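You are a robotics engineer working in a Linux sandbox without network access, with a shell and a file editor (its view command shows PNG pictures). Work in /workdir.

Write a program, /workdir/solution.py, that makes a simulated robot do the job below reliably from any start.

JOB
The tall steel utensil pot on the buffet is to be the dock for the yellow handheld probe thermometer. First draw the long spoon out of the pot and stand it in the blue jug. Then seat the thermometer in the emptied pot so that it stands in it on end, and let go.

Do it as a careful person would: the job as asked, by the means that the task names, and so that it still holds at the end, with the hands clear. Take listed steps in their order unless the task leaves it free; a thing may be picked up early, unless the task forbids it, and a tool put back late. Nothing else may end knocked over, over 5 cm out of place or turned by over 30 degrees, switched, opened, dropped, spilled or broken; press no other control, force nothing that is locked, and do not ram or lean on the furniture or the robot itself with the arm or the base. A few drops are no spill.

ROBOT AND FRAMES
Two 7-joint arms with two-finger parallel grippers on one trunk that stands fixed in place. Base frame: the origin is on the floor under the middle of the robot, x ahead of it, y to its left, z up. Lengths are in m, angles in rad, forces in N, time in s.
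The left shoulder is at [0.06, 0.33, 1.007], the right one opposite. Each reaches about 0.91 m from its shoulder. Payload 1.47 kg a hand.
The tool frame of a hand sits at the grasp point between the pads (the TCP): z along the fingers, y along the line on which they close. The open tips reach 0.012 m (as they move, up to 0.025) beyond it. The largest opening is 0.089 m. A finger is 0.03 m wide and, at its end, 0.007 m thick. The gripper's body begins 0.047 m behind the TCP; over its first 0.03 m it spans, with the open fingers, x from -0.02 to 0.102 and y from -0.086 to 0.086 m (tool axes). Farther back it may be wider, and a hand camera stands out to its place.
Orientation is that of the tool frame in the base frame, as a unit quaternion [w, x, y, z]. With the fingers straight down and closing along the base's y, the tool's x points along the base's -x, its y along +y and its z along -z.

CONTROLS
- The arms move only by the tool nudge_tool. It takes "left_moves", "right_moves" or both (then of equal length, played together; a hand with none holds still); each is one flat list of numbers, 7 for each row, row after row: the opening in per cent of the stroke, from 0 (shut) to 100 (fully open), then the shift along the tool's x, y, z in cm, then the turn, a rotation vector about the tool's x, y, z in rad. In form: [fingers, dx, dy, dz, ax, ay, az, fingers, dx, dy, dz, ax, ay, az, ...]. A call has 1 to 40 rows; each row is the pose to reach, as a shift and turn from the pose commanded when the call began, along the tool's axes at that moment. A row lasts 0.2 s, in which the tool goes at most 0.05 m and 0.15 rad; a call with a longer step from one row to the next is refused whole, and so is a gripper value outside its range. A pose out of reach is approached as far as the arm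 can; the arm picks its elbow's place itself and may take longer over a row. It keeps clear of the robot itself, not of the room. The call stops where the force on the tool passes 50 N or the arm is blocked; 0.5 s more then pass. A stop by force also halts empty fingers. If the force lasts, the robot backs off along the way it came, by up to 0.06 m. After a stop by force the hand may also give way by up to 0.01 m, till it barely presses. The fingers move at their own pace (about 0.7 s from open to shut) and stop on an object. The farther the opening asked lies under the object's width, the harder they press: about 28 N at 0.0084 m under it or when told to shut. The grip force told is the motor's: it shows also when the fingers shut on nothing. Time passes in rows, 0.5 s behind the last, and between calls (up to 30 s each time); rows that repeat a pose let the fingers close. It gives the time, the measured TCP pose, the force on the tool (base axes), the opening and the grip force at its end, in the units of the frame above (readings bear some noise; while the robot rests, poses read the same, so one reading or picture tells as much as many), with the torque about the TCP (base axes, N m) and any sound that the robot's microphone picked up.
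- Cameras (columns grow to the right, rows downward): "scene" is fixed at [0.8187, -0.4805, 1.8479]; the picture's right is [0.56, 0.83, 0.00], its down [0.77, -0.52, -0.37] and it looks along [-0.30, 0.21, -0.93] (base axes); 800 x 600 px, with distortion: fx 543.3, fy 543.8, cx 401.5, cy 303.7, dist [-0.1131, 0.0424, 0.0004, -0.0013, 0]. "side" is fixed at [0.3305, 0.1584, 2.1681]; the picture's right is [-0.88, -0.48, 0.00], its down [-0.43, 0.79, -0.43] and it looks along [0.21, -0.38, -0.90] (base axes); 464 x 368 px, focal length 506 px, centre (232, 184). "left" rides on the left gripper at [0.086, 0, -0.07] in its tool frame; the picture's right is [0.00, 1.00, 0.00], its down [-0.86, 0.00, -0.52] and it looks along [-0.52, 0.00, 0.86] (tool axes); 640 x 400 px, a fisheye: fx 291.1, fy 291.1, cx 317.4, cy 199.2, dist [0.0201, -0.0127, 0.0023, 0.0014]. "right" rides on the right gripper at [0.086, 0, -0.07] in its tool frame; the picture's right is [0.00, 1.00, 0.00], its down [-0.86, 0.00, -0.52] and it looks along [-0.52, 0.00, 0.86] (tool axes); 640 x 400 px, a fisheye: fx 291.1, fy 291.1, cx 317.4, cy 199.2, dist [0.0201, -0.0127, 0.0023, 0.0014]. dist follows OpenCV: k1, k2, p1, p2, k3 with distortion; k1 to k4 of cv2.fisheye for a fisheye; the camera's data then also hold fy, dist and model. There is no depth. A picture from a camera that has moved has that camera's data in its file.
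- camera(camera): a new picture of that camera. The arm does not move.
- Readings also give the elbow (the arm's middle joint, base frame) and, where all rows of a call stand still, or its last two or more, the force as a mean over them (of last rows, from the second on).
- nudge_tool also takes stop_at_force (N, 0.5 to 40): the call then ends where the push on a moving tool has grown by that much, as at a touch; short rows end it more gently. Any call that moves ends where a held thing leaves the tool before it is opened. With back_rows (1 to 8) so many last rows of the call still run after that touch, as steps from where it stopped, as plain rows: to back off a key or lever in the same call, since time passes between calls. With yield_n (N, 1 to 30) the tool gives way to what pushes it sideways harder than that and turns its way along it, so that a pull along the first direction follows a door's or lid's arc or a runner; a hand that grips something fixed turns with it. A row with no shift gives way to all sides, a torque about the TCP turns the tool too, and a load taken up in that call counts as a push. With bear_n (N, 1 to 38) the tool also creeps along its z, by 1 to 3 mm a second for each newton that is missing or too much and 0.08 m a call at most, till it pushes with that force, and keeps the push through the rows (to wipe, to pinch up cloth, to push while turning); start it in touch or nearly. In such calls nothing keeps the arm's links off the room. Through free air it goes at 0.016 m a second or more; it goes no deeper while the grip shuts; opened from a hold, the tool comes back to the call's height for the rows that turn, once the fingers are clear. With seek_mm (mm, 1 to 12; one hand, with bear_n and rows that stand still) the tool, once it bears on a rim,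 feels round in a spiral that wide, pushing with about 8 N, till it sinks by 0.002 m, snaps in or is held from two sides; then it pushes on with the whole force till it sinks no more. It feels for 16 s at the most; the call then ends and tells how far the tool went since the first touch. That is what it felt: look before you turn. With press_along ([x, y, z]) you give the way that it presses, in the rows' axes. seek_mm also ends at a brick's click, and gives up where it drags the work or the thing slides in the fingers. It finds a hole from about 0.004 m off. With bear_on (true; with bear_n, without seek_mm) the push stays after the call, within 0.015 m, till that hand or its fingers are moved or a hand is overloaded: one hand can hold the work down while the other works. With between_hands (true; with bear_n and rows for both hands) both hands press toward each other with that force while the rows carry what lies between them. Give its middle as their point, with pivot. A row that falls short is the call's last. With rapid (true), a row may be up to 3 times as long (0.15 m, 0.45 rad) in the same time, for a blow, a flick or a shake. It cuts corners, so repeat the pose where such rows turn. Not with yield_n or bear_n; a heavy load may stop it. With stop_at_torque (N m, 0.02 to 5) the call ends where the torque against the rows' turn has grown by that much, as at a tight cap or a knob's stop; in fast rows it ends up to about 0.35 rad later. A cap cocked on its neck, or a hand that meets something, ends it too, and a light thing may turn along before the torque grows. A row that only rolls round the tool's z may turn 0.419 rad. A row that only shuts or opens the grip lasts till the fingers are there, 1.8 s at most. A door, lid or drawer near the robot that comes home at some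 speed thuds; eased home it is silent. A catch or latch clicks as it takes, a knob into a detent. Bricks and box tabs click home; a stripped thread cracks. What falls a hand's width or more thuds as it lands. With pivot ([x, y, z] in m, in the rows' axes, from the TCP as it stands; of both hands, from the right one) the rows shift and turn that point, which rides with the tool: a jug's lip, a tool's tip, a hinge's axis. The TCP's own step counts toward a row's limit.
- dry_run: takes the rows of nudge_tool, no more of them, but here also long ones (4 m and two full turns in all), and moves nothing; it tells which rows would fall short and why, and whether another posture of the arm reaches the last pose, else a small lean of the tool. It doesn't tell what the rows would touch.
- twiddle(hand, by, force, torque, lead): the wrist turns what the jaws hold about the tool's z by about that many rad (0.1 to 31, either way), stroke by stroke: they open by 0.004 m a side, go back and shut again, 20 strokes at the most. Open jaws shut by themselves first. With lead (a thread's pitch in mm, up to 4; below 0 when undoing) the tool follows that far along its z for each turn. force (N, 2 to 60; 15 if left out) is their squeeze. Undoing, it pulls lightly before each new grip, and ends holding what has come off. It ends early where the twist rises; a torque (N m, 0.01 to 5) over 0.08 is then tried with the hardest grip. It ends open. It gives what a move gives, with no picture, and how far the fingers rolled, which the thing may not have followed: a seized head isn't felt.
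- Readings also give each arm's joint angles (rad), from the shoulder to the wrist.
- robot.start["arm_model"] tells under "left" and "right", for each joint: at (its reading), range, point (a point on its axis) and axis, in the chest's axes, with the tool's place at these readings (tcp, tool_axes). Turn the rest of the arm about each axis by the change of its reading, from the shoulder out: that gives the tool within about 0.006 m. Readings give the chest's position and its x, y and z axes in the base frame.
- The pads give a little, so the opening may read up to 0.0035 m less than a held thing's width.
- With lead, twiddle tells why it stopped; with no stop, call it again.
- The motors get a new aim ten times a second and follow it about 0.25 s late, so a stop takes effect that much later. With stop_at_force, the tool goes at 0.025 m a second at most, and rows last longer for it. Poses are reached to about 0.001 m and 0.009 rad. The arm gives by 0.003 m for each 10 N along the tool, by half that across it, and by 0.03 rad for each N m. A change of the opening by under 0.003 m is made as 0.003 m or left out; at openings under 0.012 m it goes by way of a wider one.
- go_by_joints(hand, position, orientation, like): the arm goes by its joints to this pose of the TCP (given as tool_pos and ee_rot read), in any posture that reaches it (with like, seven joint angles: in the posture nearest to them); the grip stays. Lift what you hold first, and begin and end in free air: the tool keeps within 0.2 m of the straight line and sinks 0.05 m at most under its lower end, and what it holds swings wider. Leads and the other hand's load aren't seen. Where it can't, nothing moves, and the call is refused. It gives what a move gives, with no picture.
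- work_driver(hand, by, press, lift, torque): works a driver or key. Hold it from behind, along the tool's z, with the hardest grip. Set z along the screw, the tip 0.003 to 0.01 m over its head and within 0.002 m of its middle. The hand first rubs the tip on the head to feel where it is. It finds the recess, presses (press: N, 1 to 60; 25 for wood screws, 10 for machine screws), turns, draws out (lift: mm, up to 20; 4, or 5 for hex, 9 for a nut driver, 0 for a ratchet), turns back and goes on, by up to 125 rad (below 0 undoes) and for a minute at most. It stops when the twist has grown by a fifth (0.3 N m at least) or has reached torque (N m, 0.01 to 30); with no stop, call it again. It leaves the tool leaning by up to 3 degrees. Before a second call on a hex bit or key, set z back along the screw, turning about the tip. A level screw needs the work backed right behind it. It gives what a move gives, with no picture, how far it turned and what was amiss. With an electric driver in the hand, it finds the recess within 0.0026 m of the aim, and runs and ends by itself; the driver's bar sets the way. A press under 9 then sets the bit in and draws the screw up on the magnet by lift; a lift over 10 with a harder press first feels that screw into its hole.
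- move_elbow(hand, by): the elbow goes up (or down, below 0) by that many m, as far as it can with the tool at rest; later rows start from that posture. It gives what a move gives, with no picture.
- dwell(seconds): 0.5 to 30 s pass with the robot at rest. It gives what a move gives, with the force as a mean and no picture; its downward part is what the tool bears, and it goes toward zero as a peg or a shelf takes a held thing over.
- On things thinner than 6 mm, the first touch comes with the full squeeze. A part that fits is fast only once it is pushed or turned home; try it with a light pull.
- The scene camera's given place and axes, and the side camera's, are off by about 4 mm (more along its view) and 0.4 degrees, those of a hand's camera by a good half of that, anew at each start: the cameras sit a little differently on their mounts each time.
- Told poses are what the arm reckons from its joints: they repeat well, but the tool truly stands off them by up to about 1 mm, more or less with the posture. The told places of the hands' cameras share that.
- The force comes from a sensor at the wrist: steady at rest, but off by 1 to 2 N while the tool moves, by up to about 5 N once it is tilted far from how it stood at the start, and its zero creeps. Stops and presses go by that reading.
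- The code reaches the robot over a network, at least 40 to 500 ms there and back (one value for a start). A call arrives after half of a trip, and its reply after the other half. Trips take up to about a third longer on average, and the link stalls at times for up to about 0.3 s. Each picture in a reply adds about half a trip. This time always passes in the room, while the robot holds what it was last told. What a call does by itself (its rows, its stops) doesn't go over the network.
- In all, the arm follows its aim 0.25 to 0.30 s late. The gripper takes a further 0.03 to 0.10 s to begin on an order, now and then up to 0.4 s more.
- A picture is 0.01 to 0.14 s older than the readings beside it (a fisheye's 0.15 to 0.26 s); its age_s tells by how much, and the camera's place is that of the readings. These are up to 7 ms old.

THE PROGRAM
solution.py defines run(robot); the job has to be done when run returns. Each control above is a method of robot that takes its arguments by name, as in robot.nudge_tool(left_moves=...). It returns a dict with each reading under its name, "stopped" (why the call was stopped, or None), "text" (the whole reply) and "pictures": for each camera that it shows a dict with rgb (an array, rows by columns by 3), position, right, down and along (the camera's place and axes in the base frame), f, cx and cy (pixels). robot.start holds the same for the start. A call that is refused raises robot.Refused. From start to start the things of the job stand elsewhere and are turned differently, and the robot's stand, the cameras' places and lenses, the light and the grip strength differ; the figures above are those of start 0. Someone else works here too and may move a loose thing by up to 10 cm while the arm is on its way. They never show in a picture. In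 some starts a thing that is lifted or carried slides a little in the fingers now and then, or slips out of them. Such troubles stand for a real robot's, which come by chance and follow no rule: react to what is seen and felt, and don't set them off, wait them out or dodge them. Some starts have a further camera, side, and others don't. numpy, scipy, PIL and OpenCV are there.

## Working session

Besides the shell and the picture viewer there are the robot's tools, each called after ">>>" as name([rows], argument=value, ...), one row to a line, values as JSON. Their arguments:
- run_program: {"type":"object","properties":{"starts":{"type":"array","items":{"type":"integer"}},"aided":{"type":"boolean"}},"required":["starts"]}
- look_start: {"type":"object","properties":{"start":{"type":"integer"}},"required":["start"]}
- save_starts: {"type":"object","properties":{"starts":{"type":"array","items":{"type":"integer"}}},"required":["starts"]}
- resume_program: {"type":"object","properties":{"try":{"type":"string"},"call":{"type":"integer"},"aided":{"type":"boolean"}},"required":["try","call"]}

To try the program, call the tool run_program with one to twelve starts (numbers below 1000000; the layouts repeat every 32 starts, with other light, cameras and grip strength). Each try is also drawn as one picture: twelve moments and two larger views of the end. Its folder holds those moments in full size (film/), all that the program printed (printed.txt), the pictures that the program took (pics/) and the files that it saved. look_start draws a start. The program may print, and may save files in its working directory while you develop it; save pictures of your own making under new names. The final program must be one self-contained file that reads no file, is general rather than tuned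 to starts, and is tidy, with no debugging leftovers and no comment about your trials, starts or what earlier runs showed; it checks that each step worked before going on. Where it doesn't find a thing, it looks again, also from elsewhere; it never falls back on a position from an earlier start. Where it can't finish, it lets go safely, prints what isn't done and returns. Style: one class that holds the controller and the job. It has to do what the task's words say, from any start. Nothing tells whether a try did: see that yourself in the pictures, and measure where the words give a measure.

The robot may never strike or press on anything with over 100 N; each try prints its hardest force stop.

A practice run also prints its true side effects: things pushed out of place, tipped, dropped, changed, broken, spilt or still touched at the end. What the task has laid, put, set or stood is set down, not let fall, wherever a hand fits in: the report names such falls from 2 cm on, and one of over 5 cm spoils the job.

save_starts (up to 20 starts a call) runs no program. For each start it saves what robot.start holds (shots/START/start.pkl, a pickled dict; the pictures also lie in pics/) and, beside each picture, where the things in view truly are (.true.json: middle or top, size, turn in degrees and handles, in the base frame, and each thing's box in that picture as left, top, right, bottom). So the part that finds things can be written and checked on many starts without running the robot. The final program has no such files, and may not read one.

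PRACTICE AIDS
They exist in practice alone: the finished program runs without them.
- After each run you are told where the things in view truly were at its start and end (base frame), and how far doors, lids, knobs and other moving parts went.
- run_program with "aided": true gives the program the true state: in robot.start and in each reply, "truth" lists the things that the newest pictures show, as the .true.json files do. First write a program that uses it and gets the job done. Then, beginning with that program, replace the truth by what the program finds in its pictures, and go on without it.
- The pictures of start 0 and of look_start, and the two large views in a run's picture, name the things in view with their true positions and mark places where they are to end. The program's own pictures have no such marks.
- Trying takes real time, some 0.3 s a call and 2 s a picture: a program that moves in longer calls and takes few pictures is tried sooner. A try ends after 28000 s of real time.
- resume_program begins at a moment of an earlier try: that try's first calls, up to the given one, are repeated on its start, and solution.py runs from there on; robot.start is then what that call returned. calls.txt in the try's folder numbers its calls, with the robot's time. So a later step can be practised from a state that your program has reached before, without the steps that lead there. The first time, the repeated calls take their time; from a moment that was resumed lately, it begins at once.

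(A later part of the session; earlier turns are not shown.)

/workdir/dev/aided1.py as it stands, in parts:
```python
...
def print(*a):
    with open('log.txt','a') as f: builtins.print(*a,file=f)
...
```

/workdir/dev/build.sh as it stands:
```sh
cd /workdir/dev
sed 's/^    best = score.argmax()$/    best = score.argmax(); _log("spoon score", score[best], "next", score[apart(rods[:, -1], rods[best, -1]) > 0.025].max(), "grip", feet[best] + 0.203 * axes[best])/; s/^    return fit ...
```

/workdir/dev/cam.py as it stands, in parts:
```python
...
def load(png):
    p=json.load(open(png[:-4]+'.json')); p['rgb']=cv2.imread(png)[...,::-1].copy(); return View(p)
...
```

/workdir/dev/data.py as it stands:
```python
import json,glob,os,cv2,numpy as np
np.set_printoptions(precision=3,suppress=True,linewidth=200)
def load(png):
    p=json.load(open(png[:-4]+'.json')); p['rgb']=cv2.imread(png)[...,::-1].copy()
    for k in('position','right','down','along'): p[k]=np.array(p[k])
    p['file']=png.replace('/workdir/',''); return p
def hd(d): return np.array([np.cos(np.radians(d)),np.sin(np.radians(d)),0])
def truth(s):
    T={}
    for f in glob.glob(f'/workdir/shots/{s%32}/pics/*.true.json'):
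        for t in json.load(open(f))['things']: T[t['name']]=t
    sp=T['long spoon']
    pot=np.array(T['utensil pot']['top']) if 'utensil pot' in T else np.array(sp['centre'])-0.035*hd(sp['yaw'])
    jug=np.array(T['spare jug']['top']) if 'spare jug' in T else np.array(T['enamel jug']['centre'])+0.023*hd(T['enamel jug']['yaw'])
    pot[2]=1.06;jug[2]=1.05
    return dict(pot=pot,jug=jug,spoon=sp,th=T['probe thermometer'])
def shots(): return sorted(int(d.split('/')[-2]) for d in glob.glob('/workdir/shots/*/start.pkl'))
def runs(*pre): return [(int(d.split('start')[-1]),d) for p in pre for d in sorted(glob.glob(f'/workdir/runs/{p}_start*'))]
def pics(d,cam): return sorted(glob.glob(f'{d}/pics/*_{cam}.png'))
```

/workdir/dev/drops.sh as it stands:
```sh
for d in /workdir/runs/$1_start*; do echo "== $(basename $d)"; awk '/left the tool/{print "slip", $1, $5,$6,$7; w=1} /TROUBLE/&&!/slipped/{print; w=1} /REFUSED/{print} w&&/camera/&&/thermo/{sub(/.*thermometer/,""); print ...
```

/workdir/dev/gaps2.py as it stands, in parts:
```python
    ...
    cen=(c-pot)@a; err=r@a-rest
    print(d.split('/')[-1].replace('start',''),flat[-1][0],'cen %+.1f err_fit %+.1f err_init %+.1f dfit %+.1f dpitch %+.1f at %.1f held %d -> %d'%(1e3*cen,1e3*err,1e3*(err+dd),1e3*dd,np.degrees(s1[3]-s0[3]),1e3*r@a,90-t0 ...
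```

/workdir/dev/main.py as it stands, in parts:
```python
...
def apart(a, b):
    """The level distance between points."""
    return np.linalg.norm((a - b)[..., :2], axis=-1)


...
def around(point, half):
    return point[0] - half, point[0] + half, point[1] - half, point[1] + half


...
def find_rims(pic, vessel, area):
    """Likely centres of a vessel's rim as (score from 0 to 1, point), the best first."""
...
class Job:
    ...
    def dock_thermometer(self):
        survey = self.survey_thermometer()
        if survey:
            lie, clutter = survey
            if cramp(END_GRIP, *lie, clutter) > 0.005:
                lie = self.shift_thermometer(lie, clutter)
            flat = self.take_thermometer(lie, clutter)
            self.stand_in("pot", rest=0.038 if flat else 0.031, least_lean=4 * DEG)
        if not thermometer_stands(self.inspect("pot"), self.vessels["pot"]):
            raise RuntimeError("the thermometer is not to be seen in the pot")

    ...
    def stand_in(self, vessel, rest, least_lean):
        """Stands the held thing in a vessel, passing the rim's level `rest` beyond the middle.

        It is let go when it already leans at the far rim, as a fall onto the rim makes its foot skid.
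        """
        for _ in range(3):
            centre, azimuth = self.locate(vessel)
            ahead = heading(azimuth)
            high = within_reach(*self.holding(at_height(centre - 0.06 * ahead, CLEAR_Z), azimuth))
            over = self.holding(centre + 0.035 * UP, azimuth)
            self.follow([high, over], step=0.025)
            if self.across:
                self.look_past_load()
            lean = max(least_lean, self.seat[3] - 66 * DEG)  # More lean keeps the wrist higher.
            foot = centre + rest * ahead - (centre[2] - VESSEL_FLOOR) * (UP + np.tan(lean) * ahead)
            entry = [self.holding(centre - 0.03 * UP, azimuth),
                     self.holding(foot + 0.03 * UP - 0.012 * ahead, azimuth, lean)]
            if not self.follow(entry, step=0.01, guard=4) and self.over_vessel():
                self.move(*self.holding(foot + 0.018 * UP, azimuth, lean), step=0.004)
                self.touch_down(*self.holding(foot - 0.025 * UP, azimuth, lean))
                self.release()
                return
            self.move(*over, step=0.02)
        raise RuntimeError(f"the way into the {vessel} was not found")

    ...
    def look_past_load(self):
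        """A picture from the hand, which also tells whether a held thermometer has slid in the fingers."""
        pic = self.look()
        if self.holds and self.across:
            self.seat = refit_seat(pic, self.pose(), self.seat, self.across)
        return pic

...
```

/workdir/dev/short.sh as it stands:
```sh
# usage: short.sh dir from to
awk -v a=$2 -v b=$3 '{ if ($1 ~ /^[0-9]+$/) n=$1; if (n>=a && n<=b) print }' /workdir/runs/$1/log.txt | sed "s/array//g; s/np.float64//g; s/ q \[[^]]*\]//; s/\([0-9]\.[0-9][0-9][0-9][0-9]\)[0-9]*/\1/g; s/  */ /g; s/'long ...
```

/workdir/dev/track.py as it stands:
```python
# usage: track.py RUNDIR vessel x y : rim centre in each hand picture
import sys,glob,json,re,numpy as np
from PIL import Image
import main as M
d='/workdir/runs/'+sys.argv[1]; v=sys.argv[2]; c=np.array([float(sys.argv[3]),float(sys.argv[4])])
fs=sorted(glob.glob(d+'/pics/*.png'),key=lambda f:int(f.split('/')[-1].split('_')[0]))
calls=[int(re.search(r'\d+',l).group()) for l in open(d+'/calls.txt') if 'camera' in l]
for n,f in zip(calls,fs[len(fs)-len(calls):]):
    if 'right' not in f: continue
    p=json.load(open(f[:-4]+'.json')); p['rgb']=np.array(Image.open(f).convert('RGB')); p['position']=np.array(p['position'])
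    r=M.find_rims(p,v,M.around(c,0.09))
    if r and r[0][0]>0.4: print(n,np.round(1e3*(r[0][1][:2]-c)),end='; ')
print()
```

```bash
cd /workdir && cp dev/main.py solution.py; cd dev; python3 gaps2.py 039; sh short.sh 039_start135 99 117 200; echo; sh short.sh 039_start129 122 141 200; sh drops.sh 039
```

```text
039_129 T cen +1.8 err_fit +1.5 err_init +0.8 dfit -0.6 dpitch -0.7 at 39.5 held 4 -> -28
039_135 T cen +2.7 err_fit +4.5 err_init +2.5 dfit -2.0 dpitch -0.2 at 42.5 held 4 -> 6
99 nudge t 134.0 [0.3827, -0.3818, 0.9385] F [-0.3, -0.2, 0.4] gap 0.05 0.0 
TROUBLE dock_thermometer the fingers missed their grip
> recover []
100 nudge t 135.0 [0.3827, -0.3818, 0.9385] F [-0.3, -0.3, 0.5] gap 0.05 0.0 
101 nudge t 137.5 [0.3835, -0.3818, 1.2144] F [-0.3, -0.1, -0.1] gap 0.05 0.0 
> dock_thermometer []
> survey_thermometer []
102 nudge t 138.9 [0.3834, -0.3816, 1.2145] F [-0.3, 0.0, -0.1] gap 0.0889 0.1 
103 go_by t 142.8 [0.454, -0.2605, 1.2999] F [0.0, -0.1, 0.1] gap 0.0889 0.1 
105 camera right [(S, [0.597, -0.166, 1.02], 30.0, 11), (T, [0.46, -0.439, 0.909], 1.0, 0)]
106 camera scene [(S, [0.597, -0.166, 1.02], 30.0, 11), (T, [0.46, -0.439, 0.909], 1.0, 0)]
107 camera side [(S, [0.597, -0.166, 1.02], 30.0, 11), (T, [0.46, -0.439, 0.909], 1.0, 0)]
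< find_lying_thermometer [] (([ 0.4019, -0.4395, 0.9 ]), 0.0312)
108 go_by t 146.0 [0.4097, -0.3162, 1.2342] F [-0.4, 0.2, -0.4] gap 0.0889 0.0 
110 camera right [(S, [0.597, -0.166, 1.02], 30.0, 11), (T, [0.46, -0.439, 0.909], 1.0, 0)]
111 go_by t 149.8 [0.3368, -0.5444, 1.235] F [-0.1, 0.0, 0.2] gap 0.0889 0.0 
113 camera right [(S, [0.597, -0.166, 1.02], 30.0, 11), (T, [0.46, -0.439, 0.909], 1.0, 0)]
114 go_by t 152.8 [0.3734, -0.43, 1.2347] F [-0.5, -0.1, 0.1] gap 0.0889 0.0 
116 camera right [(S, [0.597, -0.166, 1.02], 30.0, 11), (T, [0.46, -0.439, 0.909], 1.0, 0)]
< find_lying_thermometer [] (([ 0.4034, -0.4414, 0.9 ]), 0.0172)
< survey_thermometer [] ((([ 0.4034, -0.4414, 0.9 ]), 0.0172), 'room', (0.0), (0.354))
> take_thermometer []
117 go_by t 158.2 [0.3784, -0.4419, 1.234] F [0.0, -0.1, -0.1] gap 0.0889 0.2 

122 nudge t 189.3 [0.4122, -0.4652, 1.1881] F [0.0, 0.8, -0.1] gap 0.032 26.9 
123 nudge t 197.4 [0.7471, -0.526, 1.3608] F [-1.1, 0.9, 0.5] gap 0.032 27.1 
125 camera right [(S, [0.526, 0.009, 1.02], 171.0, 11), (T, [0.768, -0.518, 1.274], 93.0, 90)]
seat fit [-0.1725 0.001 0.0904] 68.4878 from [-0.1756 -0. 0.0882] 69.7830 res 0.3491
< find_rims ['pot'] [(0.63, ([ 0.8223, -0.2742]))]
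< locate ['pot'] (([ 0.8233, -0.2771, 1.06 ]), (0.3135))
126 nudge t 203.5 [0.8038, -0.2823, 1.2893] F [-1.1, 0.7, 0.7] gap 0.032 27.4 
128 camera right [(S, [0.526, 0.009, 1.02], 171.0, 11), (T, [0.823, -0.275, 1.202], 173.0, 89)]
seat fit [-0.1736 0.0011 0.0889] 69.0500 from [-0.1725 0.001 0.0904] 68.4878 res 0.3086
129 nudge 4 t 212.9 [0.8308, -0.2744, 1.1283] F [-1.0, 0.4, 0.4] gap 0.032 26.9 
> over_vessel []
131 camera right [(S, [0.526, 0.009, 1.02], 171.0, 11), (T, [0.845, -0.269, 1.04], -166.0, 86)]
< over_vessel [] True
132 nudge t 216.7 [0.8405, -0.2701, 1.1165] F [-1.7, 0.5, 0.2] gap 0.032 27.4 
> touch_down []
133 nudge 2 t 219.5 [0.841, -0.2703, 1.1023] F [-1.6, 0.5, 1.5] gap 0.032 27.0 STOP stopped in row 10 (right hand): the force on the tool changed by as much as was asked; the commanded pose now lies o
134 nudge 2 t 220.9 [0.8413, -0.2703, 1.1023] F [-2.0, 0.7, 1.4] gap 0.032 27.3 STOP stopped in row 3 (right hand): the force on the tool changed by as much as was asked; the commanded pose now lies o
> release []
135 nudge t 222.4 [0.8412, -0.2705, 1.1027] F [-1.3, 0.6, 2.4] gap 0.054 0.0 
136 nudge t 224.4 [0.7812, -0.2895, 1.1319] F [-0.9, 0.6, 1.4] gap 0.054 0.1 
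> locate ['pot']
137 nudge t 226.0 [0.7818, -0.2901, 1.2155] F [-1.2, 0.5, 1.2] gap 0.054 0.0 
138 nudge t 227.7 [0.7818, -0.2899, 1.2154] F [-1.0, 0.7, 0.9] gap 0.0888 0.1 
139 go_by t 229.5 [0.6709, -0.326, 1.2754] F [-0.4, 0.6, 0.6] gap 0.0888 0.0 
141 camera right [(S, [0.526, 0.009, 1.02], 171.0, 11), (T, [0.819, -0.276, 1.002], 24.0, 118)]
< find_rims ['pot'] [(0.65, ([ 0.8252, -0.2768]))]
< locate ['pot'] (([ 0.8233, -0.2771, 1.06 ]), (0.3135))
== 039_start129
 the thermometer is no longer where it was seen; now ', [0.4, -0.379, 0.909], 86.0, 0)];take True;seat fit [-0.1725 0.001 0.0904] 68.4878;seat fit [-0.1736 0.0011 0.0889] 69.0500;
150    camera right [('long spoon', [0.526, 0.009, 1.02], 171.0, 11), ('probe thermometer', [0.819, -0.276, 1.002], 24.0, 118)]
== 039_start135
 the fingers missed their grip; now ', [0.46, -0.439, 0.909], 1.0, 0)];take True;seat fit [-0.1727 0.001 0.088 ] 68.5683;seat fit [-0.175 0.0005 0.0846] 69.7540;
157    camera right [('long spoon', [0.597, -0.166, 1.02], 30.0, 11), ('probe thermometer', [0.787, -0.126, 1.013], -116.0, 84)]
```

```bash
cd /workdir/dev && ls -d ../runs/*/pics | sed 's/.*runs.//; s/.pics//' | tr '\n' ' '; python3 - <<'EOF'
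import re
s=open('gaps2.py').read()
s=s.replace("    print(d.split('/')[-1].replace('start','')","""    import main as M, pic2
    try: p=load(pic2.pic(d.split('/')[-1],re.findall(r"(\\d+)\\s+camera right",L[:i])[-1]))
    except Exception: continue
    R=M.find_rims(p,'pot',M.around(c,0.08))
    if R: print('[score %.2f cen2 %+.1f side %+.1f (was %+.1f) err_new %+.1f]'%(R[0][0],1e3*(R[0][1]-pot)@a,1e3*(r+R[0][1]-c)@l,1e3*r@l,1e3*(err+(R[0][1]-c)@a)),end=' ')
    else: print('[none]',end=' ')
    print(d.split('/')[-1].replace('start','')""")
open('gaps3.py','w').write(s)
EOF
echo; python3 gaps3.py 024 025 026 028 030 035 036 038 039
```

```text
033_start10 033_start21 033_start26 033_start28 033_start29 033_start4 033_start5 033_start60 035_start13 035_start26 035_start28 035_start6 035_start61 035_start92 036_start13 036_start26 036_start28 036_start29 036_start42 036_start53 037_start128 037_start129 037_start130 037_start131 037_start132 037_start133 037_start134 037_start135 037_start136 037_start138 037_start139 037_start140 038_start131 039_start129 039_start135 
[score 0.46 cen2 +3.0 side -0.3 (was -0.8) err_new -0.9] 035_13 T cen +3.6 err_fit -0.4 err_init +2.9 dfit +3.2 dpitch -0.6 at 36.6 held 5 -> 6
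[score 0.49 cen2 +0.3 side +3.7 (was +1.6) err_new +12.3] 035_26 T cen +0.8 err_fit +12.8 err_init +25.2 dfit +12.4 dpitch -10.7 at 49.8 held -3 -> -28
[score 0.52 cen2 -0.6 side +1.3 (was +0.6) err_new -5.1] 035_28 T cen -1.7 err_fit -6.1 err_init -5.8 dfit +0.3 dpitch +3.1 at 30.9 held 7 -> 28
[score 0.54 cen2 +4.2 side +1.3 (was -0.5) err_new -0.2] 035_6 T cen +0.9 err_fit -3.5 err_init -0.1 dfit +3.4 dpitch -0.1 at 33.5 held 4 -> 4
[score 0.63 cen2 +0.4 side +1.7 (was +0.1) err_new -1.6] 035_61 T cen -0.7 err_fit -2.6 err_init +9.6 dfit +12.2 dpitch -10.2 at 34.4 held 5 -> 5
[score 0.52 cen2 -2.7 side +2.8 (was +0.1) err_new -5.6] 035_92 T cen -1.8 err_fit -4.7 err_init -4.4 dfit +0.2 dpitch -2.6 at 32.3 held 5 -> 5
[score 0.42 cen2 +3.5 side +0.5 (was -0.3) err_new +0.8] 036_13 T cen +3.5 err_fit +0.8 err_init +3.6 dfit +2.8 dpitch +0.4 at 38.8 held 4 -> 5
[score 0.47 cen2 +0.4 side +0.9 (was -0.1) err_new -1.8] 036_26 T cen +0.9 err_fit -1.3 err_init +3.1 dfit +4.4 dpitch -1.7 at 36.7 held 4 -> 5
[score 0.39 cen2 +0.7 side +0.2 (was +0.4) err_new -2.4] 036_28 T cen -1.6 err_fit -4.7 err_init -1.3 dfit +3.4 dpitch +0.8 at 33.3 held 4 -> 5
[score 0.47 cen2 -0.7 side -0.3 (was -0.8) err_new -1.1] 036_29 T cen +1.3 err_fit +0.9 err_init -0.3 dfit -1.2 dpitch +0.4 at 38.9 held 4 -> 7
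[score 0.48 cen2 -2.7 side -2.7 (was -1.2) err_new -2.2] 036_42 T cen -1.2 err_fit -0.6 err_init +5.7 dfit +6.3 dpitch -6.1 at 37.4 held 4 -> 5
[score 0.43 cen2 -4.1 side +0.9 (was +1.1) err_new -9.7] 036_53 T cen +0.5 err_fit -5.1 err_init -3.9 dfit +1.2 dpitch -6.8 at 32.9 held -5 -> -5
[score 0.45 cen2 -3.0 side -0.1 (was +0.0) err_new -0.7] 038_131 T cen -0.4 err_fit +2.0 err_init -1.4 dfit -3.4 dpitch -0.2 at 40.0 held 5 -> -27
[score 0.49 cen2 -0.8 side -0.6 (was -0.3) err_new -1.1] 039_129 T cen +1.8 err_fit +1.5 err_init +0.8 dfit -0.6 dpitch -0.7 at 39.5 held 4 -> -28
[score 0.49 cen2 +0.2 side -0.1 (was -1.5) err_new +2.0] 039_135 T cen +2.7 err_fit +4.5 err_init +2.5 dfit -2.0 dpitch -0.2 at 42.5 held 4 -> 6
```

```bash
cd /workdir/dev && python3 - <<'EOF'
s=open('main.py').read()
old="""            if self.across:
                self.look_past_load()
            lean ="""
new="""            if self.across:  # With the rim and the seat from one picture, the camera's error cancels.
                rims = find_rims(self.look_past_load(), vessel, around(centre, 0.08))
                if rims and rims[0][0] > 0.35 and apart(rims[0][1], centre) < 0.008:
                    centre = rims[0][1]
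            lean ="""
assert old in s; s=s.replace(old,new)
old='rest=0.038 if flat else 0.031'; assert old in s; s=s.replace(old,'rest=0.036 if flat else 0.030')
open('main.py','w').write(s)
EOF
cp main.py main_v31.py; sh build.sh
```

```text
(no output)
```

>>> run_program(starts=[131,129,135,136,138,28], aided=true)

```text
start 131: the program ran to its end; ended at 217 s after 129 calls; force stops 0; side effects: none; picture: runs/040_start131/film.png
truly, at the start (base frame, m): long spoon middle [0.62, -0.175, 1.02], turned -134.0 degrees; spare jug top [0.395, -0.062, 0.905], turned 6.0 degrees; probe thermometer middle [0.428, -0.326, 0.909], turned -40.0 degrees; utensil pot top [0.644, -0.15, 0.904], turned -154.0 degrees; enamel jug middle [0.372, -0.064, 0.975], turned 6.0 degrees; margarine tub lid middle [0.468, 0.119, 0.961], turned -66.0 degrees; margarine tub middle [0.468, 0.119, 0.933], turned -66.0 degrees; cheese slice middle [0.349, 0.139, 0.927], turned 66.0 degrees; cream cheese tub lid middle [0.468, 0.214, 0.981], turned -75.0 degrees; cheese slice middle [0.351, 0.137, 0.918], turned -12.0 degrees; cheese slice middle [0.361, 0.15, 0.921], turned 14.0 degrees; cheese slice middle [0.349, 0.159, 0.924], turned 40.0 degrees; bread tongs middle [0.556, -0.442, 0.907], turned -5.0 degrees; cheese slice middle [0.353, 0.137, 0.909], turned -90.0 degrees; cheese slice middle [0.36, 0.154, 0.912], turned -64.0 degrees; cheese slice middle [0.347, 0.157, 0.915], turned -38.0 degrees
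truly, at the end (base frame, m): long spoon middle [0.407, -0.026, 1.021], turned -104.0 degrees; spare jug top [0.399, -0.061, 0.905], turned 11.0 degrees; probe thermometer middle [0.672, -0.133, 1.014], turned -144.0 degrees; utensil pot top [0.645, -0.15, 0.904], turned -155.0 degrees; thermometer button middle [0.667, -0.135, 1.099], slid to -0.0 (shut 0.0, open 0.003); cream cheese tub lid middle [0.468, 0.214, 0.981], turned -75.0 degrees; jam pouch middle [0.591, -0.289, 0.977], turned -96.0 degrees; cheese slice middle [0.349, 0.159, 0.924], turned 40.0 degrees; cheese slice middle [0.349, 0.139, 0.927], turned 66.0 degrees; cheese slice middle [0.361, 0.15, 0.921], turned 14.0 degrees; margarine tub lid middle [0.468, 0.119, 0.961], turned -66.0 degrees; cheese slice middle [0.347, 0.157, 0.915], turned -38.0 degrees; jam pouch middle [0.643, -0.289, 0.977], turned -96.0 degrees; cheese slice middle [0.351, 0.137, 0.918], turned -12.0 degrees; enamel jug middle [0.376, -0.065, 0.975], turned 11.0 degrees; cheese slice middle [0.36, 0.154, 0.912], turned -64.0 degrees
truly, parts that move: bread tongs arm turns from 0 (shut) to 14 (open) degrees: -0 at the start, -0 to -0 on the way, -0 at the end; thermometer button slides from 0 (shut) to 3 (open) mm: -0 at the start, -0 to -0 on the way, -0 at the end; toaster cancel button slides from 0 (shut) to 2 (open) mm: -0 at the start, -0 to -0 on the way, -0 at the end; toaster lever slides from 0 (shut) to 76 (open) mm: -0 at the start, -0 to -0 on the way, -0 at the end; toaster browning dial turns from 0 (shut) to 250 (open) degrees: 100 at the start, 100 to 100 on the way, 100 at the end

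start 129: the program ran to its end; ended at 275 s after 168 calls; force stops 0; side effects: none; picture: runs/040_start129/film.png
truly, at the start (base frame, m): long spoon middle [0.806, -0.244, 1.02], turned 115.0 degrees; spare jug top [0.504, -0.021, 0.905], turned 20.0 degrees; probe thermometer middle [0.335, -0.378, 0.909], turned 97.0 degrees; utensil pot top [0.821, -0.276, 0.904], turned 95.0 degrees; enamel jug middle [0.483, -0.029, 0.975], turned 20.0 degrees; cheese slice middle [0.349, 0.189, 0.927], turned 66.0 degrees; margarine tub lid middle [0.468, 0.169, 0.961], turned -66.0 degrees; cheese slice middle [0.351, 0.187, 0.918], turned -12.0 degrees; cheese slice middle [0.361, 0.2, 0.921], turned 14.0 degrees; cheese slice middle [0.349, 0.209, 0.924], turned 40.0 degrees; cheese slice middle [0.353, 0.187, 0.909], turned -90.0 degrees; cheese slice middle [0.347, 0.207, 0.915], turned -38.0 degrees; cheese slice middle [0.36, 0.204, 0.912], turned -64.0 degrees; margarine tub middle [0.468, 0.169, 0.933], turned -66.0 degrees; cheese platter middle [0.408, 0.204, 0.908], turned -90.0 degrees; cream cheese tub lid middle [0.468, 0.264, 0.981], turned -75.0 degrees
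truly, at the end (base frame, m): long spoon middle [0.526, 0.009, 1.021], turned 171.0 degrees; spare jug top [0.504, -0.021, 0.905], turned 20.0 degrees; probe thermometer middle [0.851, -0.266, 1.014], turned -172.0 degrees; utensil pot top [0.821, -0.276, 0.904], turned 95.0 degrees; cream cheese tub lid middle [0.468, 0.264, 0.981], turned -75.0 degrees; jam pouch middle [0.591, -0.238, 0.977], turned -96.0 degrees; cheese slice middle [0.349, 0.189, 0.927], turned 66.0 degrees; cheese slice middle [0.349, 0.209, 0.924], turned 40.0 degrees; margarine tub lid middle [0.468, 0.169, 0.961], turned -66.0 degrees; cheese slice middle [0.361, 0.2, 0.921], turned 14.0 degrees; cheese slice middle [0.351, 0.187, 0.918], turned -12.0 degrees; cheese slice middle [0.347, 0.207, 0.915], turned -38.0 degrees; jam pouch middle [0.643, -0.238, 0.977], turned -96.0 degrees; cheese slice middle [0.36, 0.204, 0.912], turned -64.0 degrees; cheese slice middle [0.353, 0.187, 0.909], turned -90.0 degrees; cream cheese tub middle [0.468, 0.264, 0.943], turned -75.0 degrees
truly, parts that move: thermometer button slides from 0 (shut) to 3 (open) mm: -0 at the start, -0 to -0 on the way, -0 at the end; bread box lid turns from 0 (shut) to 88 (open) degrees: -0 at the start, -0 to -0 on the way, -0 at the end; bread tongs arm turns from 0 (shut) to 14 (open) degrees: -0 at the start, -0 to -0 on the way, -0 at the end; toaster lever slides from 0 (shut) to 76 (open) mm: -0 at the start, -0 to -0 on the way, -0 at the end; toaster browning dial turns from 0 (shut) to 250 (open) degrees: 100 at the start, 100 to 100 on the way, 100 at the end; toaster cancel button slides from 0 (shut) to 2 (open) mm: -0 at the start, -0 to -0 on the way, -0 at the end; toaster oven temperature dial turns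 from 0 (shut) to 270 (open) degrees: -0 at the start, -0 to -0 on the way, -0 at the end; toaster oven timer dial turns from 0 (shut) to 270 (open) degrees: -0 at the start, -0 to -0 on the way, -0 at the end
trouble: dock_thermometer the thermometer is no longer where it was seen

start 135: the program ran to its end; ended at 191 s after 129 calls; force stops 0; side effects: none; picture: runs/040_start135/film.png
truly, at the start (base frame, m): long spoon middle [0.76, -0.126, 1.02], turned 99.0 degrees; spare jug top [0.568, -0.185, 0.905], turned 6.0 degrees; probe thermometer middle [0.45, -0.37, 0.909], turned 10.0 degrees; utensil pot top [0.766, -0.16, 0.904], turned 79.0 degrees; napkin wad middle [0.434, 0.506, 0.983], turned -90.0 degrees; napkin wad middle [0.434, 0.523, 0.98], turned -90.0 degrees; napkin wad middle [0.434, 0.54, 0.977], turned -90.0 degrees; napkin wad middle [0.434, 0.558, 0.974], turned -90.0 degrees; napkin holder middle [0.434, 0.532, 0.97], turned -90.0 degrees; thermometer button middle [0.366, -0.386, 0.921], slid to -0.0 (shut 0.0, open 0.003); enamel jug middle [0.545, -0.188, 0.975], turned 6.0 degrees; sugar sachet middle [0.579, 0.551, 0.972], turned -89.0 degrees; sugar sachet middle [0.579, 0.551, 0.967], turned -90.0 degrees; sugar sachet middle [0.579, 0.551, 0.962], turned -89.0 degrees; sugar sachet middle [0.579, 0.551, 0.957], turned -89.0 degrees; serving board middle [0.553, 0.34, 0.92], turned -90.0 degrees
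truly, at the end (base frame, m): long spoon middle [0.598, -0.167, 1.021], turned 30.0 degrees; spare jug top [0.568, -0.185, 0.905], turned 6.0 degrees; probe thermometer middle [0.783, -0.132, 1.014], turned -127.0 degrees; utensil pot top [0.766, -0.16, 0.904], turned 79.0 degrees; napkin wad middle [0.434, 0.506, 0.983], turned -90.0 degrees; napkin wad middle [0.434, 0.523, 0.98], turned -90.0 degrees; enamel jug middle [0.545, -0.188, 0.975], turned 6.0 degrees; napkin wad middle [0.434, 0.54, 0.977], turned -90.0 degrees; napkin wad middle [0.434, 0.558, 0.974], turned -90.0 degrees; napkin holder middle [0.434, 0.532, 0.97], turned -90.0 degrees; jam pouch middle [0.641, -0.339, 0.977], turned -96.0 degrees; thermometer button middle [0.78, -0.137, 1.099], slid to -0.0 (shut 0.0, open 0.003); jam pouch middle [0.693, -0.339, 0.977], turned -96.0 degrees; sugar sachet middle [0.579, 0.551, 0.972], turned -89.0 degrees; sugar sachet middle [0.579, 0.551, 0.967], turned -90.0 degrees
truly, parts that move: thermometer button slides from 0 (shut) to 3 (open) mm: -0 at the start, -0 to -0 on the way, -0 at the end; toaster cancel button slides from 0 (shut) to 2 (open) mm: -0 at the start, -0 to -0 on the way, -0 at the end; toaster lever slides from 0 (shut) to 76 (open) mm: -0 at the start, -0 to -0 on the way, -0 at the end; toaster browning dial turns from 0 (shut) to 250 (open) degrees: 100 at the start, 100 to 100 on the way, 100 at the end; bread tongs arm turns from 0 (shut) to 14 (open) degrees: -0 at the start, -0 to -0 on the way, -0 at the end

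start 136: the program ran to its end; ended at 219 s after 168 calls; force stops 0; side effects: none; picture: runs/040_start136/film.png
truly, at the start (base frame, m): long spoon middle [0.658, -0.138, 1.02], turned 136.0 degrees; spare jug top [0.46, -0.113, 0.905], turned 124.0 degrees; probe thermometer middle [0.351, -0.41, 0.909], turned 161.0 degrees; utensil pot top [0.683, -0.162, 0.904], turned 116.0 degrees; margarine tub lid middle [0.418, 0.069, 0.961], turned -66.0 degrees; cheese slice middle [0.299, 0.089, 0.927], turned 66.0 degrees; cream cheese tub lid middle [0.418, 0.164, 0.981], turned -75.0 degrees; cheese slice middle [0.311, 0.1, 0.921], turned 14.0 degrees; cheese slice middle [0.301, 0.087, 0.918], turned -12.0 degrees; cheese slice middle [0.299, 0.109, 0.924], turned 40.0 degrees; margarine tub middle [0.418, 0.069, 0.933], turned -66.0 degrees; cheese slice middle [0.297, 0.107, 0.915], turned -38.0 degrees; cheese slice middle [0.303, 0.087, 0.909], turned -90.0 degrees; cheese slice middle [0.31, 0.104, 0.912], turned -64.0 degrees; cheese platter middle [0.358, 0.104, 0.908], turned -90.0 degrees; cream cheese tub middle [0.418, 0.164, 0.943], turned -75.0 degrees
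truly, at the end (base frame, m): long spoon middle [0.477, -0.082, 1.021], turned -118.0 degrees; spare jug top [0.46, -0.113, 0.905], turned 124.0 degrees; probe thermometer middle [0.713, -0.147, 1.014], turned -148.0 degrees; utensil pot top [0.683, -0.162, 0.904], turned 116.0 degrees; thermometer button middle [0.708, -0.149, 1.099], slid to -0.0 (shut 0.0, open 0.003); cream cheese tub lid middle [0.418, 0.164, 0.981], turned -75.0 degrees; enamel jug middle [0.473, -0.132, 0.975], turned 124.0 degrees; jam pouch middle [0.541, -0.338, 0.977], turned -96.0 degrees; jam pouch middle [0.593, -0.338, 0.977], turned -96.0 degrees; cream cheese tub middle [0.418, 0.164, 0.943], turned -75.0 degrees; margarine tub lid middle [0.418, 0.069, 0.961], turned -66.0 degrees; cheese slice middle [0.299, 0.109, 0.924], turned 40.0 degrees; cheese slice middle [0.299, 0.089, 0.927], turned 66.0 degrees; cheese slice middle [0.311, 0.1, 0.921], turned 14.0 degrees; cheese slice middle [0.297, 0.107, 0.915], turned -38.0 degrees; jam pouch middle [0.645, -0.338, 0.977], turned -96.0 degrees
truly, parts that move: thermometer button slides from 0 (shut) to 3 (open) mm: -0 at the start, -0 to -0 on the way, -0 at the end; toaster lever slides from 0 (shut) to 76 (open) mm: -0 at the start, -0 to -0 on the way, -0 at the end; toaster cancel button slides from 0 (shut) to 2 (open) mm: -0 at the start, -0 to -0 on the way, -0 at the end; toaster browning dial turns from 0 (shut) to 250 (open) degrees: 100 at the start, 100 to 100 on the way, 100 at the end; bread tongs arm turns from 0 (shut) to 14 (open) degrees: -0 at the start, -0 to -0 on the way, -0 at the end; bread box lid turns from 0 (shut) to 88 (open) degrees: -0 at the start, -0 to -0 on the way, -0 at the end
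trouble: dock_thermometer the thermometer is no longer where it was seen

start 138: the program ran to its end; ended at 349 s after 244 calls; force stops 0; side effects: none; picture: runs/040_start138/film.png
truly, at the start (base frame, m): long spoon middle [0.668, -0.107, 1.02], turned -174.0 degrees; spare jug top [0.453, -0.207, 0.905], turned 12.0 degrees; probe thermometer middle [0.387, -0.416, 0.909], turned -173.0 degrees; utensil pot top [0.703, -0.103, 0.904], turned 166.0 degrees; napkin wad middle [0.384, 0.506, 0.983], turned -90.0 degrees; napkin wad middle [0.384, 0.523, 0.98], turned -90.0 degrees; napkin wad middle [0.384, 0.54, 0.977], turned -90.0 degrees; napkin wad middle [0.384, 0.558, 0.974], turned -90.0 degrees; napkin holder middle [0.384, 0.532, 0.97], turned -90.0 degrees; sugar sachet middle [0.529, 0.551, 0.972], turned -89.0 degrees; sugar sachet middle [0.529, 0.551, 0.967], turned -90.0 degrees; sugar sachet middle [0.529, 0.551, 0.962], turned -89.0 degrees; sugar sachet middle [0.529, 0.551, 0.957], turned -89.0 degrees; sugar sachet middle [0.575, 0.551, 0.972], turned -91.0 degrees; sugar sachet middle [0.575, 0.551, 0.967], turned -91.0 degrees; sugar sachet middle [0.575, 0.551, 0.962], turned -89.0 degrees
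truly, at the end (base frame, m): long spoon middle [0.474, -0.178, 1.021], turned -122.0 degrees; spare jug top [0.453, -0.207, 0.905], turned 12.0 degrees; probe thermometer middle [0.722, -0.079, 1.014], turned -129.0 degrees; utensil pot top [0.703, -0.103, 0.904], turned 166.0 degrees; napkin wad middle [0.384, 0.506, 0.983], turned -90.0 degrees; napkin wad middle [0.384, 0.523, 0.98], turned -90.0 degrees; enamel jug middle [0.431, -0.211, 0.975], turned 12.0 degrees; napkin wad middle [0.384, 0.54, 0.977], turned -90.0 degrees; napkin wad middle [0.384, 0.558, 0.974], turned -90.0 degrees; napkin holder middle [0.384, 0.532, 0.97], turned -90.0 degrees; jam pouch middle [0.591, -0.339, 0.977], turned -96.0 degrees; thermometer button middle [0.72, -0.082, 1.099], slid to -0.0 (shut 0.0, open 0.003); jam pouch middle [0.643, -0.339, 0.977], turned -96.0 degrees; sugar sachet middle [0.529, 0.551, 0.972], turned -89.0 degrees; sugar sachet middle [0.529, 0.551, 0.967], turned -90.0 degrees; sugar sachet middle [0.529, 0.551, 0.962], turned -89.0 degrees
truly, parts that move: thermometer button slides from 0 (shut) to 3 (open) mm: -0 at the start, -0 to -0 on the way, -0 at the end; toaster lever slides from 0 (shut) to 76 (open) mm: -0 at the start, -0 to -0 on the way, -0 at the end; toaster browning dial turns from 0 (shut) to 250 (open) degrees: 100 at the start, 100 to 100 on the way, 100 at the end; toaster cancel button slides from 0 (shut) to 2 (open) mm: -0 at the start, -0 to -0 on the way, -0 at the end; bread tongs arm turns from 0 (shut) to 14 (open) degrees: -0 at the start, -0 to -0 on the way, -0 at the end
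trouble: dock_thermometer the held thing slipped out of the fingers
trouble: dock_thermometer the hand did not get to its grip
trouble: dock_thermometer the held thing slipped out of the fingers

start 28: the program ran to its end; ended at 188 s after 130 calls; force stops 0; side effects: none; picture: runs/040_start28/film.png
truly, at the start (base frame, m): long spoon middle [0.819, -0.026, 1.02], turned -151.0 degrees; spare jug top [0.446, -0.148, 0.905], turned -52.0 degrees; probe thermometer middle [0.396, -0.269, 0.909], turned 9.0 degrees; utensil pot top [0.85, -0.009, 0.904], turned -171.0 degrees; margarine tub lid middle [0.468, 0.169, 0.961], turned -66.0 degrees; enamel jug middle [0.432, -0.13, 0.975], turned -52.0 degrees; thermometer button middle [0.312, -0.283, 0.921], slid to -0.0 (shut 0.0, open 0.003); cheese slice middle [0.349, 0.189, 0.927], turned 66.0 degrees; margarine tub middle [0.468, 0.169, 0.933], turned -66.0 degrees; cream cheese tub lid middle [0.468, 0.264, 0.981], turned -75.0 degrees; cheese slice middle [0.351, 0.187, 0.918], turned -12.0 degrees; cheese slice middle [0.361, 0.2, 0.921], turned 14.0 degrees; cheese slice middle [0.349, 0.209, 0.924], turned 40.0 degrees; cheese slice middle [0.353, 0.187, 0.909], turned -90.0 degrees; cheese slice middle [0.347, 0.207, 0.915], turned -38.0 degrees; cheese slice middle [0.36, 0.204, 0.912], turned -64.0 degrees
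truly, at the end (base frame, m): long spoon middle [0.461, -0.114, 1.022], turned -115.0 degrees; spare jug top [0.446, -0.148, 0.905], turned -52.0 degrees; probe thermometer middle [0.878, 0.008, 1.014], turned -159.0 degrees; utensil pot top [0.85, -0.009, 0.904], turned -171.0 degrees; enamel jug middle [0.432, -0.13, 0.975], turned -52.0 degrees; cream cheese tub lid middle [0.468, 0.264, 0.981], turned -75.0 degrees; jam pouch middle [0.591, -0.239, 0.977], turned -96.0 degrees; cheese slice middle [0.349, 0.189, 0.927], turned 66.0 degrees; cheese slice middle [0.349, 0.209, 0.924], turned 40.0 degrees; margarine tub lid middle [0.468, 0.169, 0.961], turned -66.0 degrees; cheese slice middle [0.361, 0.2, 0.921], turned 14.0 degrees; cheese slice middle [0.351, 0.187, 0.918], turned -12.0 degrees; cheese slice middle [0.347, 0.207, 0.915], turned -38.0 degrees; jam pouch middle [0.643, -0.239, 0.977], turned -96.0 degrees; cheese slice middle [0.36, 0.204, 0.912], turned -64.0 degrees; cheese slice middle [0.353, 0.187, 0.909], turned -90.0 degrees
truly, parts that move: thermometer button slides from 0 (shut) to 3 (open) mm: -0 at the start, -0 to -0 on the way, -0 at the end; bread tongs arm turns from 0 (shut) to 14 (open) degrees: -0 at the start, -0 to -0 on the way, -0 at the end; toaster lever slides from 0 (shut) to 76 (open) mm: -0 at the start, -0 to -0 on the way, -0 at the end; toaster browning dial turns from 0 (shut) to 250 (open) degrees: 100 at the start, 100 to 100 on the way, 100 at the end; toaster cancel button slides from 0 (shut) to 2 (open) mm: -0 at the start, -0 to -0 on the way, -0 at the end
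```

```bash
cd /workdir && cp dev/main.py solution.py; cd dev; python3 gaps2.py 040; sh drops.sh 040
```

```text
040_129 T cen +1.7 err_fit -0.8 err_init -0.6 dfit +0.2 dpitch +0.0 at 35.2 held 4 -> 5
040_131 T cen -0.3 err_fit -0.7 err_init -3.4 dfit -2.7 dpitch -0.0 at 35.3 held 4 -> 4
040_135 T cen +2.6 err_fit +0.5 err_init -0.8 dfit -1.3 dpitch +0.1 at 36.5 held 4 -> 4
040_136 T cen -0.2 err_fit -1.9 err_init -1.2 dfit +0.6 dpitch +0.6 at 34.1 held 4 -> 4
040_138 T cen +0.6 err_fit -2.8 err_init +4.7 dfit +7.5 dpitch -5.0 at 33.2 held 4 -> 5
040_28 T cen -1.5 err_fit -1.6 err_init +1.6 dfit +3.2 dpitch +0.7 at 34.4 held 4 -> 5
== 040_start129
 the thermometer is no longer where it was seen; now ', [0.357, -0.451, 0.909], 96.0, 0)];shift;take True;seat fit [-0.1733 0.0009 0.0877] 69.3729;seat fit [-0.1747 0.0012 0.085 ] 70.2638;
165    camera right [('long spoon', [0.526, 0.009, 1.021], 171.0, 11), ('probe thermometer', [0.851, -0.266, 1.014], -172.0, 85)]
== 040_start131
take True;seat fit [-0.1731 0.0024 0.0843] 69.3783;seat fit [-0.1753 0.0022 0.083 ] 70.2590;
126    camera right [('long spoon', [0.407, -0.026, 1.021], -104.0, 9), ('probe thermometer', [0.672, -0.133, 1.014], -144.0, 86)]
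== 040_start135
take True;seat fit [-0.1734 0.0012 0.0873] 69.0427;seat fit [-0.176 0.0006 0.085 ] 70.1366;
126    camera right [('long spoon', [0.598, -0.167, 1.021], 30.0, 10), ('probe thermometer', [0.783, -0.132, 1.014], -127.0, 86)]
== 040_start136
shift; the thermometer is no longer where it was seen; now ', [0.381, -0.399, 0.909], 160.0, 0)];shift;take True;seat fit [-0.1738 0.0008 0.0892] 69.4945;seat fit [-0.1746 0.0003 0.0859] 70.3619;
165    camera right [('long spoon', [0.477, -0.082, 1.021], -118.0, 10), ('probe thermometer', [0.713, -0.147, 1.014], -148.0, 86)]
== 040_start138
shift;slip 96 [0.4339, -0.4081, 0.9514]; now ', [0.388, -0.407, 0.909], -178.0, 0)];shift; the hand did not get to its grip; now ', [0.388, -0.445, 0.909], -178.0, 0)];shift;slip 179 [0.4431, -0.4242, 0.9557]; now ', [0.4, -0.499, 0.909], -121.0, 0)];take True;seat fit [-0.1681 0.0023 0.1091] 64.3967;seat fit [-0.173 0.0022 0.1091] 64.8618;
241    camera right [('long spoon', [0.474, -0.178, 1.021], -122.0, 10), ('probe thermometer', [0.722, -0.079, 1.014], -129.0, 85)]
== 040_start28
take True;seat fit [-0.1767 0.0005 0.0914] 69.6412;seat fit [-0.1785 0.0001 0.0886] 70.6919;
127    camera right [('long spoon', [0.461, -0.114, 1.022], -115.0, 7), ('probe thermometer', [0.878, 0.008, 1.014], -159.0, 85)]
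```

```bash
cd /workdir/dev && sh short.sh 040_start131 1 24 200; python3 - <<'EOF'
from data import *; import main as M
for r in ('040_start131','037_start131'):
    for f in pics('/workdir/runs/'+r,'scene'):
        p=load(f); R=M.find_rims(p,'jug',M.around([0.395,-0.062],0.09)); print(f.split('/')[-1],R[:1])
EOF
python3 track.py 040_start131 jug 0.395 -0.062
```

```text
1 nudge t 2.2 [0.4397, -0.4472, 1.1773] F [0.1, -0.1, 0.0] gap 0.0888 0.0 
2 nudge t 4.2 [0.3395, -0.2995, 1.2803] F [0.1, -0.4, -0.1] gap 0.0888 0.0 
> move_spoon []
> locate ['jug']
3 go_by t 8.3 [0.4538, -0.26, 1.3001] F [0.1, -0.1, 0.2] gap 0.0888 0.0 
5 camera right [(S, [0.62, -0.175, 1.02], -134.0, 9), (T, [0.428, -0.326, 0.909], -40.0, 0)]
6 camera scene [(S, [0.62, -0.175, 1.02], -134.0, 9), (T, [0.428, -0.326, 0.909], -40.0, 0)]
7 camera side [(S, [0.62, -0.175, 1.02], -134.0, 9), (T, [0.428, -0.326, 0.909], -40.0, 0)]
< find_rims ['jug'] [(0.6, ([ 0.3951, -0.0618]))]
< find_rims ['jug'] [(0.84, ([ 0.3888, -0.0532]))]
< find_rims ['jug'] [(0.82, ([ 0.3972, -0.0652])), (0.25, ([ 0.3978, -0.1145]))]
8 go_by t 14.2 [0.3581, -0.2179, 1.2653] F [0.3, -0.1, 0.3] gap 0.0888 0.0 
10 camera right [(S, [0.62, -0.175, 1.02], -134.0, 9), (T, [0.428, -0.326, 0.909], -40.0, 0)]
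< find_rims ['jug'] [(0.82, ([ 0.3982, -0.0598]))]
< locate ['jug'] (([ 0.3982, -0.0598, 1.05 ]), (1.3374))
> locate ['pot']
11 go_by t 18.5 [0.454, -0.2605, 1.2998] F [0.0, -0.1, 0.0] gap 0.0888 0.1 
13 camera right [(S, [0.62, -0.175, 1.02], -134.0, 9), (T, [0.428, -0.326, 0.909], -40.0, 0)]
14 camera scene [(S, [0.62, -0.175, 1.02], -134.0, 9), (T, [0.428, -0.326, 0.909], -40.0, 0)]
15 camera side [(S, [0.62, -0.175, 1.02], -134.0, 9), (T, [0.428, -0.326, 0.909], -40.0, 0)]
< find_rims ['pot'] [(0.66, ([ 0.6473, -0.1495])), (0.3, ([ 0.3039, -0.584 ]))]
< find_rims ['pot'] [(0.76, ([ 0.6396, -0.1431])), (0.28, ([0.2221, 0.2255]))]
< find_rims ['pot'] [(0.6, ([ 0.6469, -0.1501])), (0.23, ([ 0.226, -0.474]))]
16 go_by t 23.6 [0.5103, -0.2318, 1.275] F [0.1, -0.3, 0.4] gap 0.0888 0.0 
18 camera right [(S, [0.62, -0.175, 1.02], -134.0, 9), (T, [0.428, -0.326, 0.909], -40.0, 0)]
< find_rims ['pot'] [(0.68, ([ 0.6471, -0.1507])), (0.24, ([ 0.6146, -0.0125]))]
< locate ['pot'] (([ 0.6471, -0.1507, 1.06 ]), (0.5407))
19 nudge t 27.3 [0.5946, -0.1407, 1.2048] F [-0.1, -0.2, 0.0] gap 0.0888 0.1 
21 camera right [(S, [0.62, -0.175, 1.02], -134.0, 9), (T, [0.428, -0.326, 0.909], -40.0, 0)]
< find_rims ['pot'] [(0.7, ([ 0.6443, -0.1516]))]
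22 nudge t 30.5 [0.6128, -0.171, 1.2057] F [0.1, -0.2, 0.8] gap 0.0888 0.0 
24 camera right [(S, [0.62, -0.175, 1.02], -134.0, 9), (T, [0.428, -0.326, 0.909], -40.0, 0)]
< find_rims ['pot'] [(0.85, ([ 0.6455, -0.1524]))]
000_scene.png [(np.float32(0.8329471), array([ 0.389, -0.053,  1.05 ]))]
007_scene.png [(np.float32(0.8455654), array([ 0.389, -0.053,  1.05 ]))]
016_scene.png [(np.float32(0.8424969), array([ 0.389, -0.053,  1.05 ]))]
093_scene.png [(np.float32(0.7870016), array([ 0.393, -0.052,  1.05 ]))]
000_scene.png [(np.float32(0.8329471), array([ 0.389, -0.053,  1.05 ]))]
007_scene.png [(np.float32(0.845827), array([ 0.389, -0.053,  1.05 ]))]
016_scene.png [(np.float32(0.8422862), array([ 0.389, -0.053,  1.05 ]))]
093_scene.png [(np.float32(0.79989165), array([ 0.393, -0.052,  1.05 ]))]
5 [0. 0.]; 10 [3. 2.]; 13 [-0.  0.]; 18 [-0.  1.]; 33 [-1.  1.]; 36 [-1.  0.]; 40 [-3.  1.]; 48 [0. 2.]; 62 [7. 4.]; 65 [6. 1.]; 68 [6. 1.]; 71 [7. 1.]; 75 [3. 2.]; 80 [6. 1.]; 83 [4. 5.]; 86 [6. 3.]; 101 [ 4. -1.]; 117 [4. 2.]; 
```

```bash
cd /workdir && cp dev/main.py solution.py && python3 -m pyflakes solution.py 2>&1 | head; grep -n "open(\|truth\|_log\|print(" solution.py; awk 'length>115' solution.py | head
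```

```text
python3.13: No module named pyflakes
461:                print(f"Not done: {', '.join(what for _, what in steps[number:])} ({trouble}).")
```

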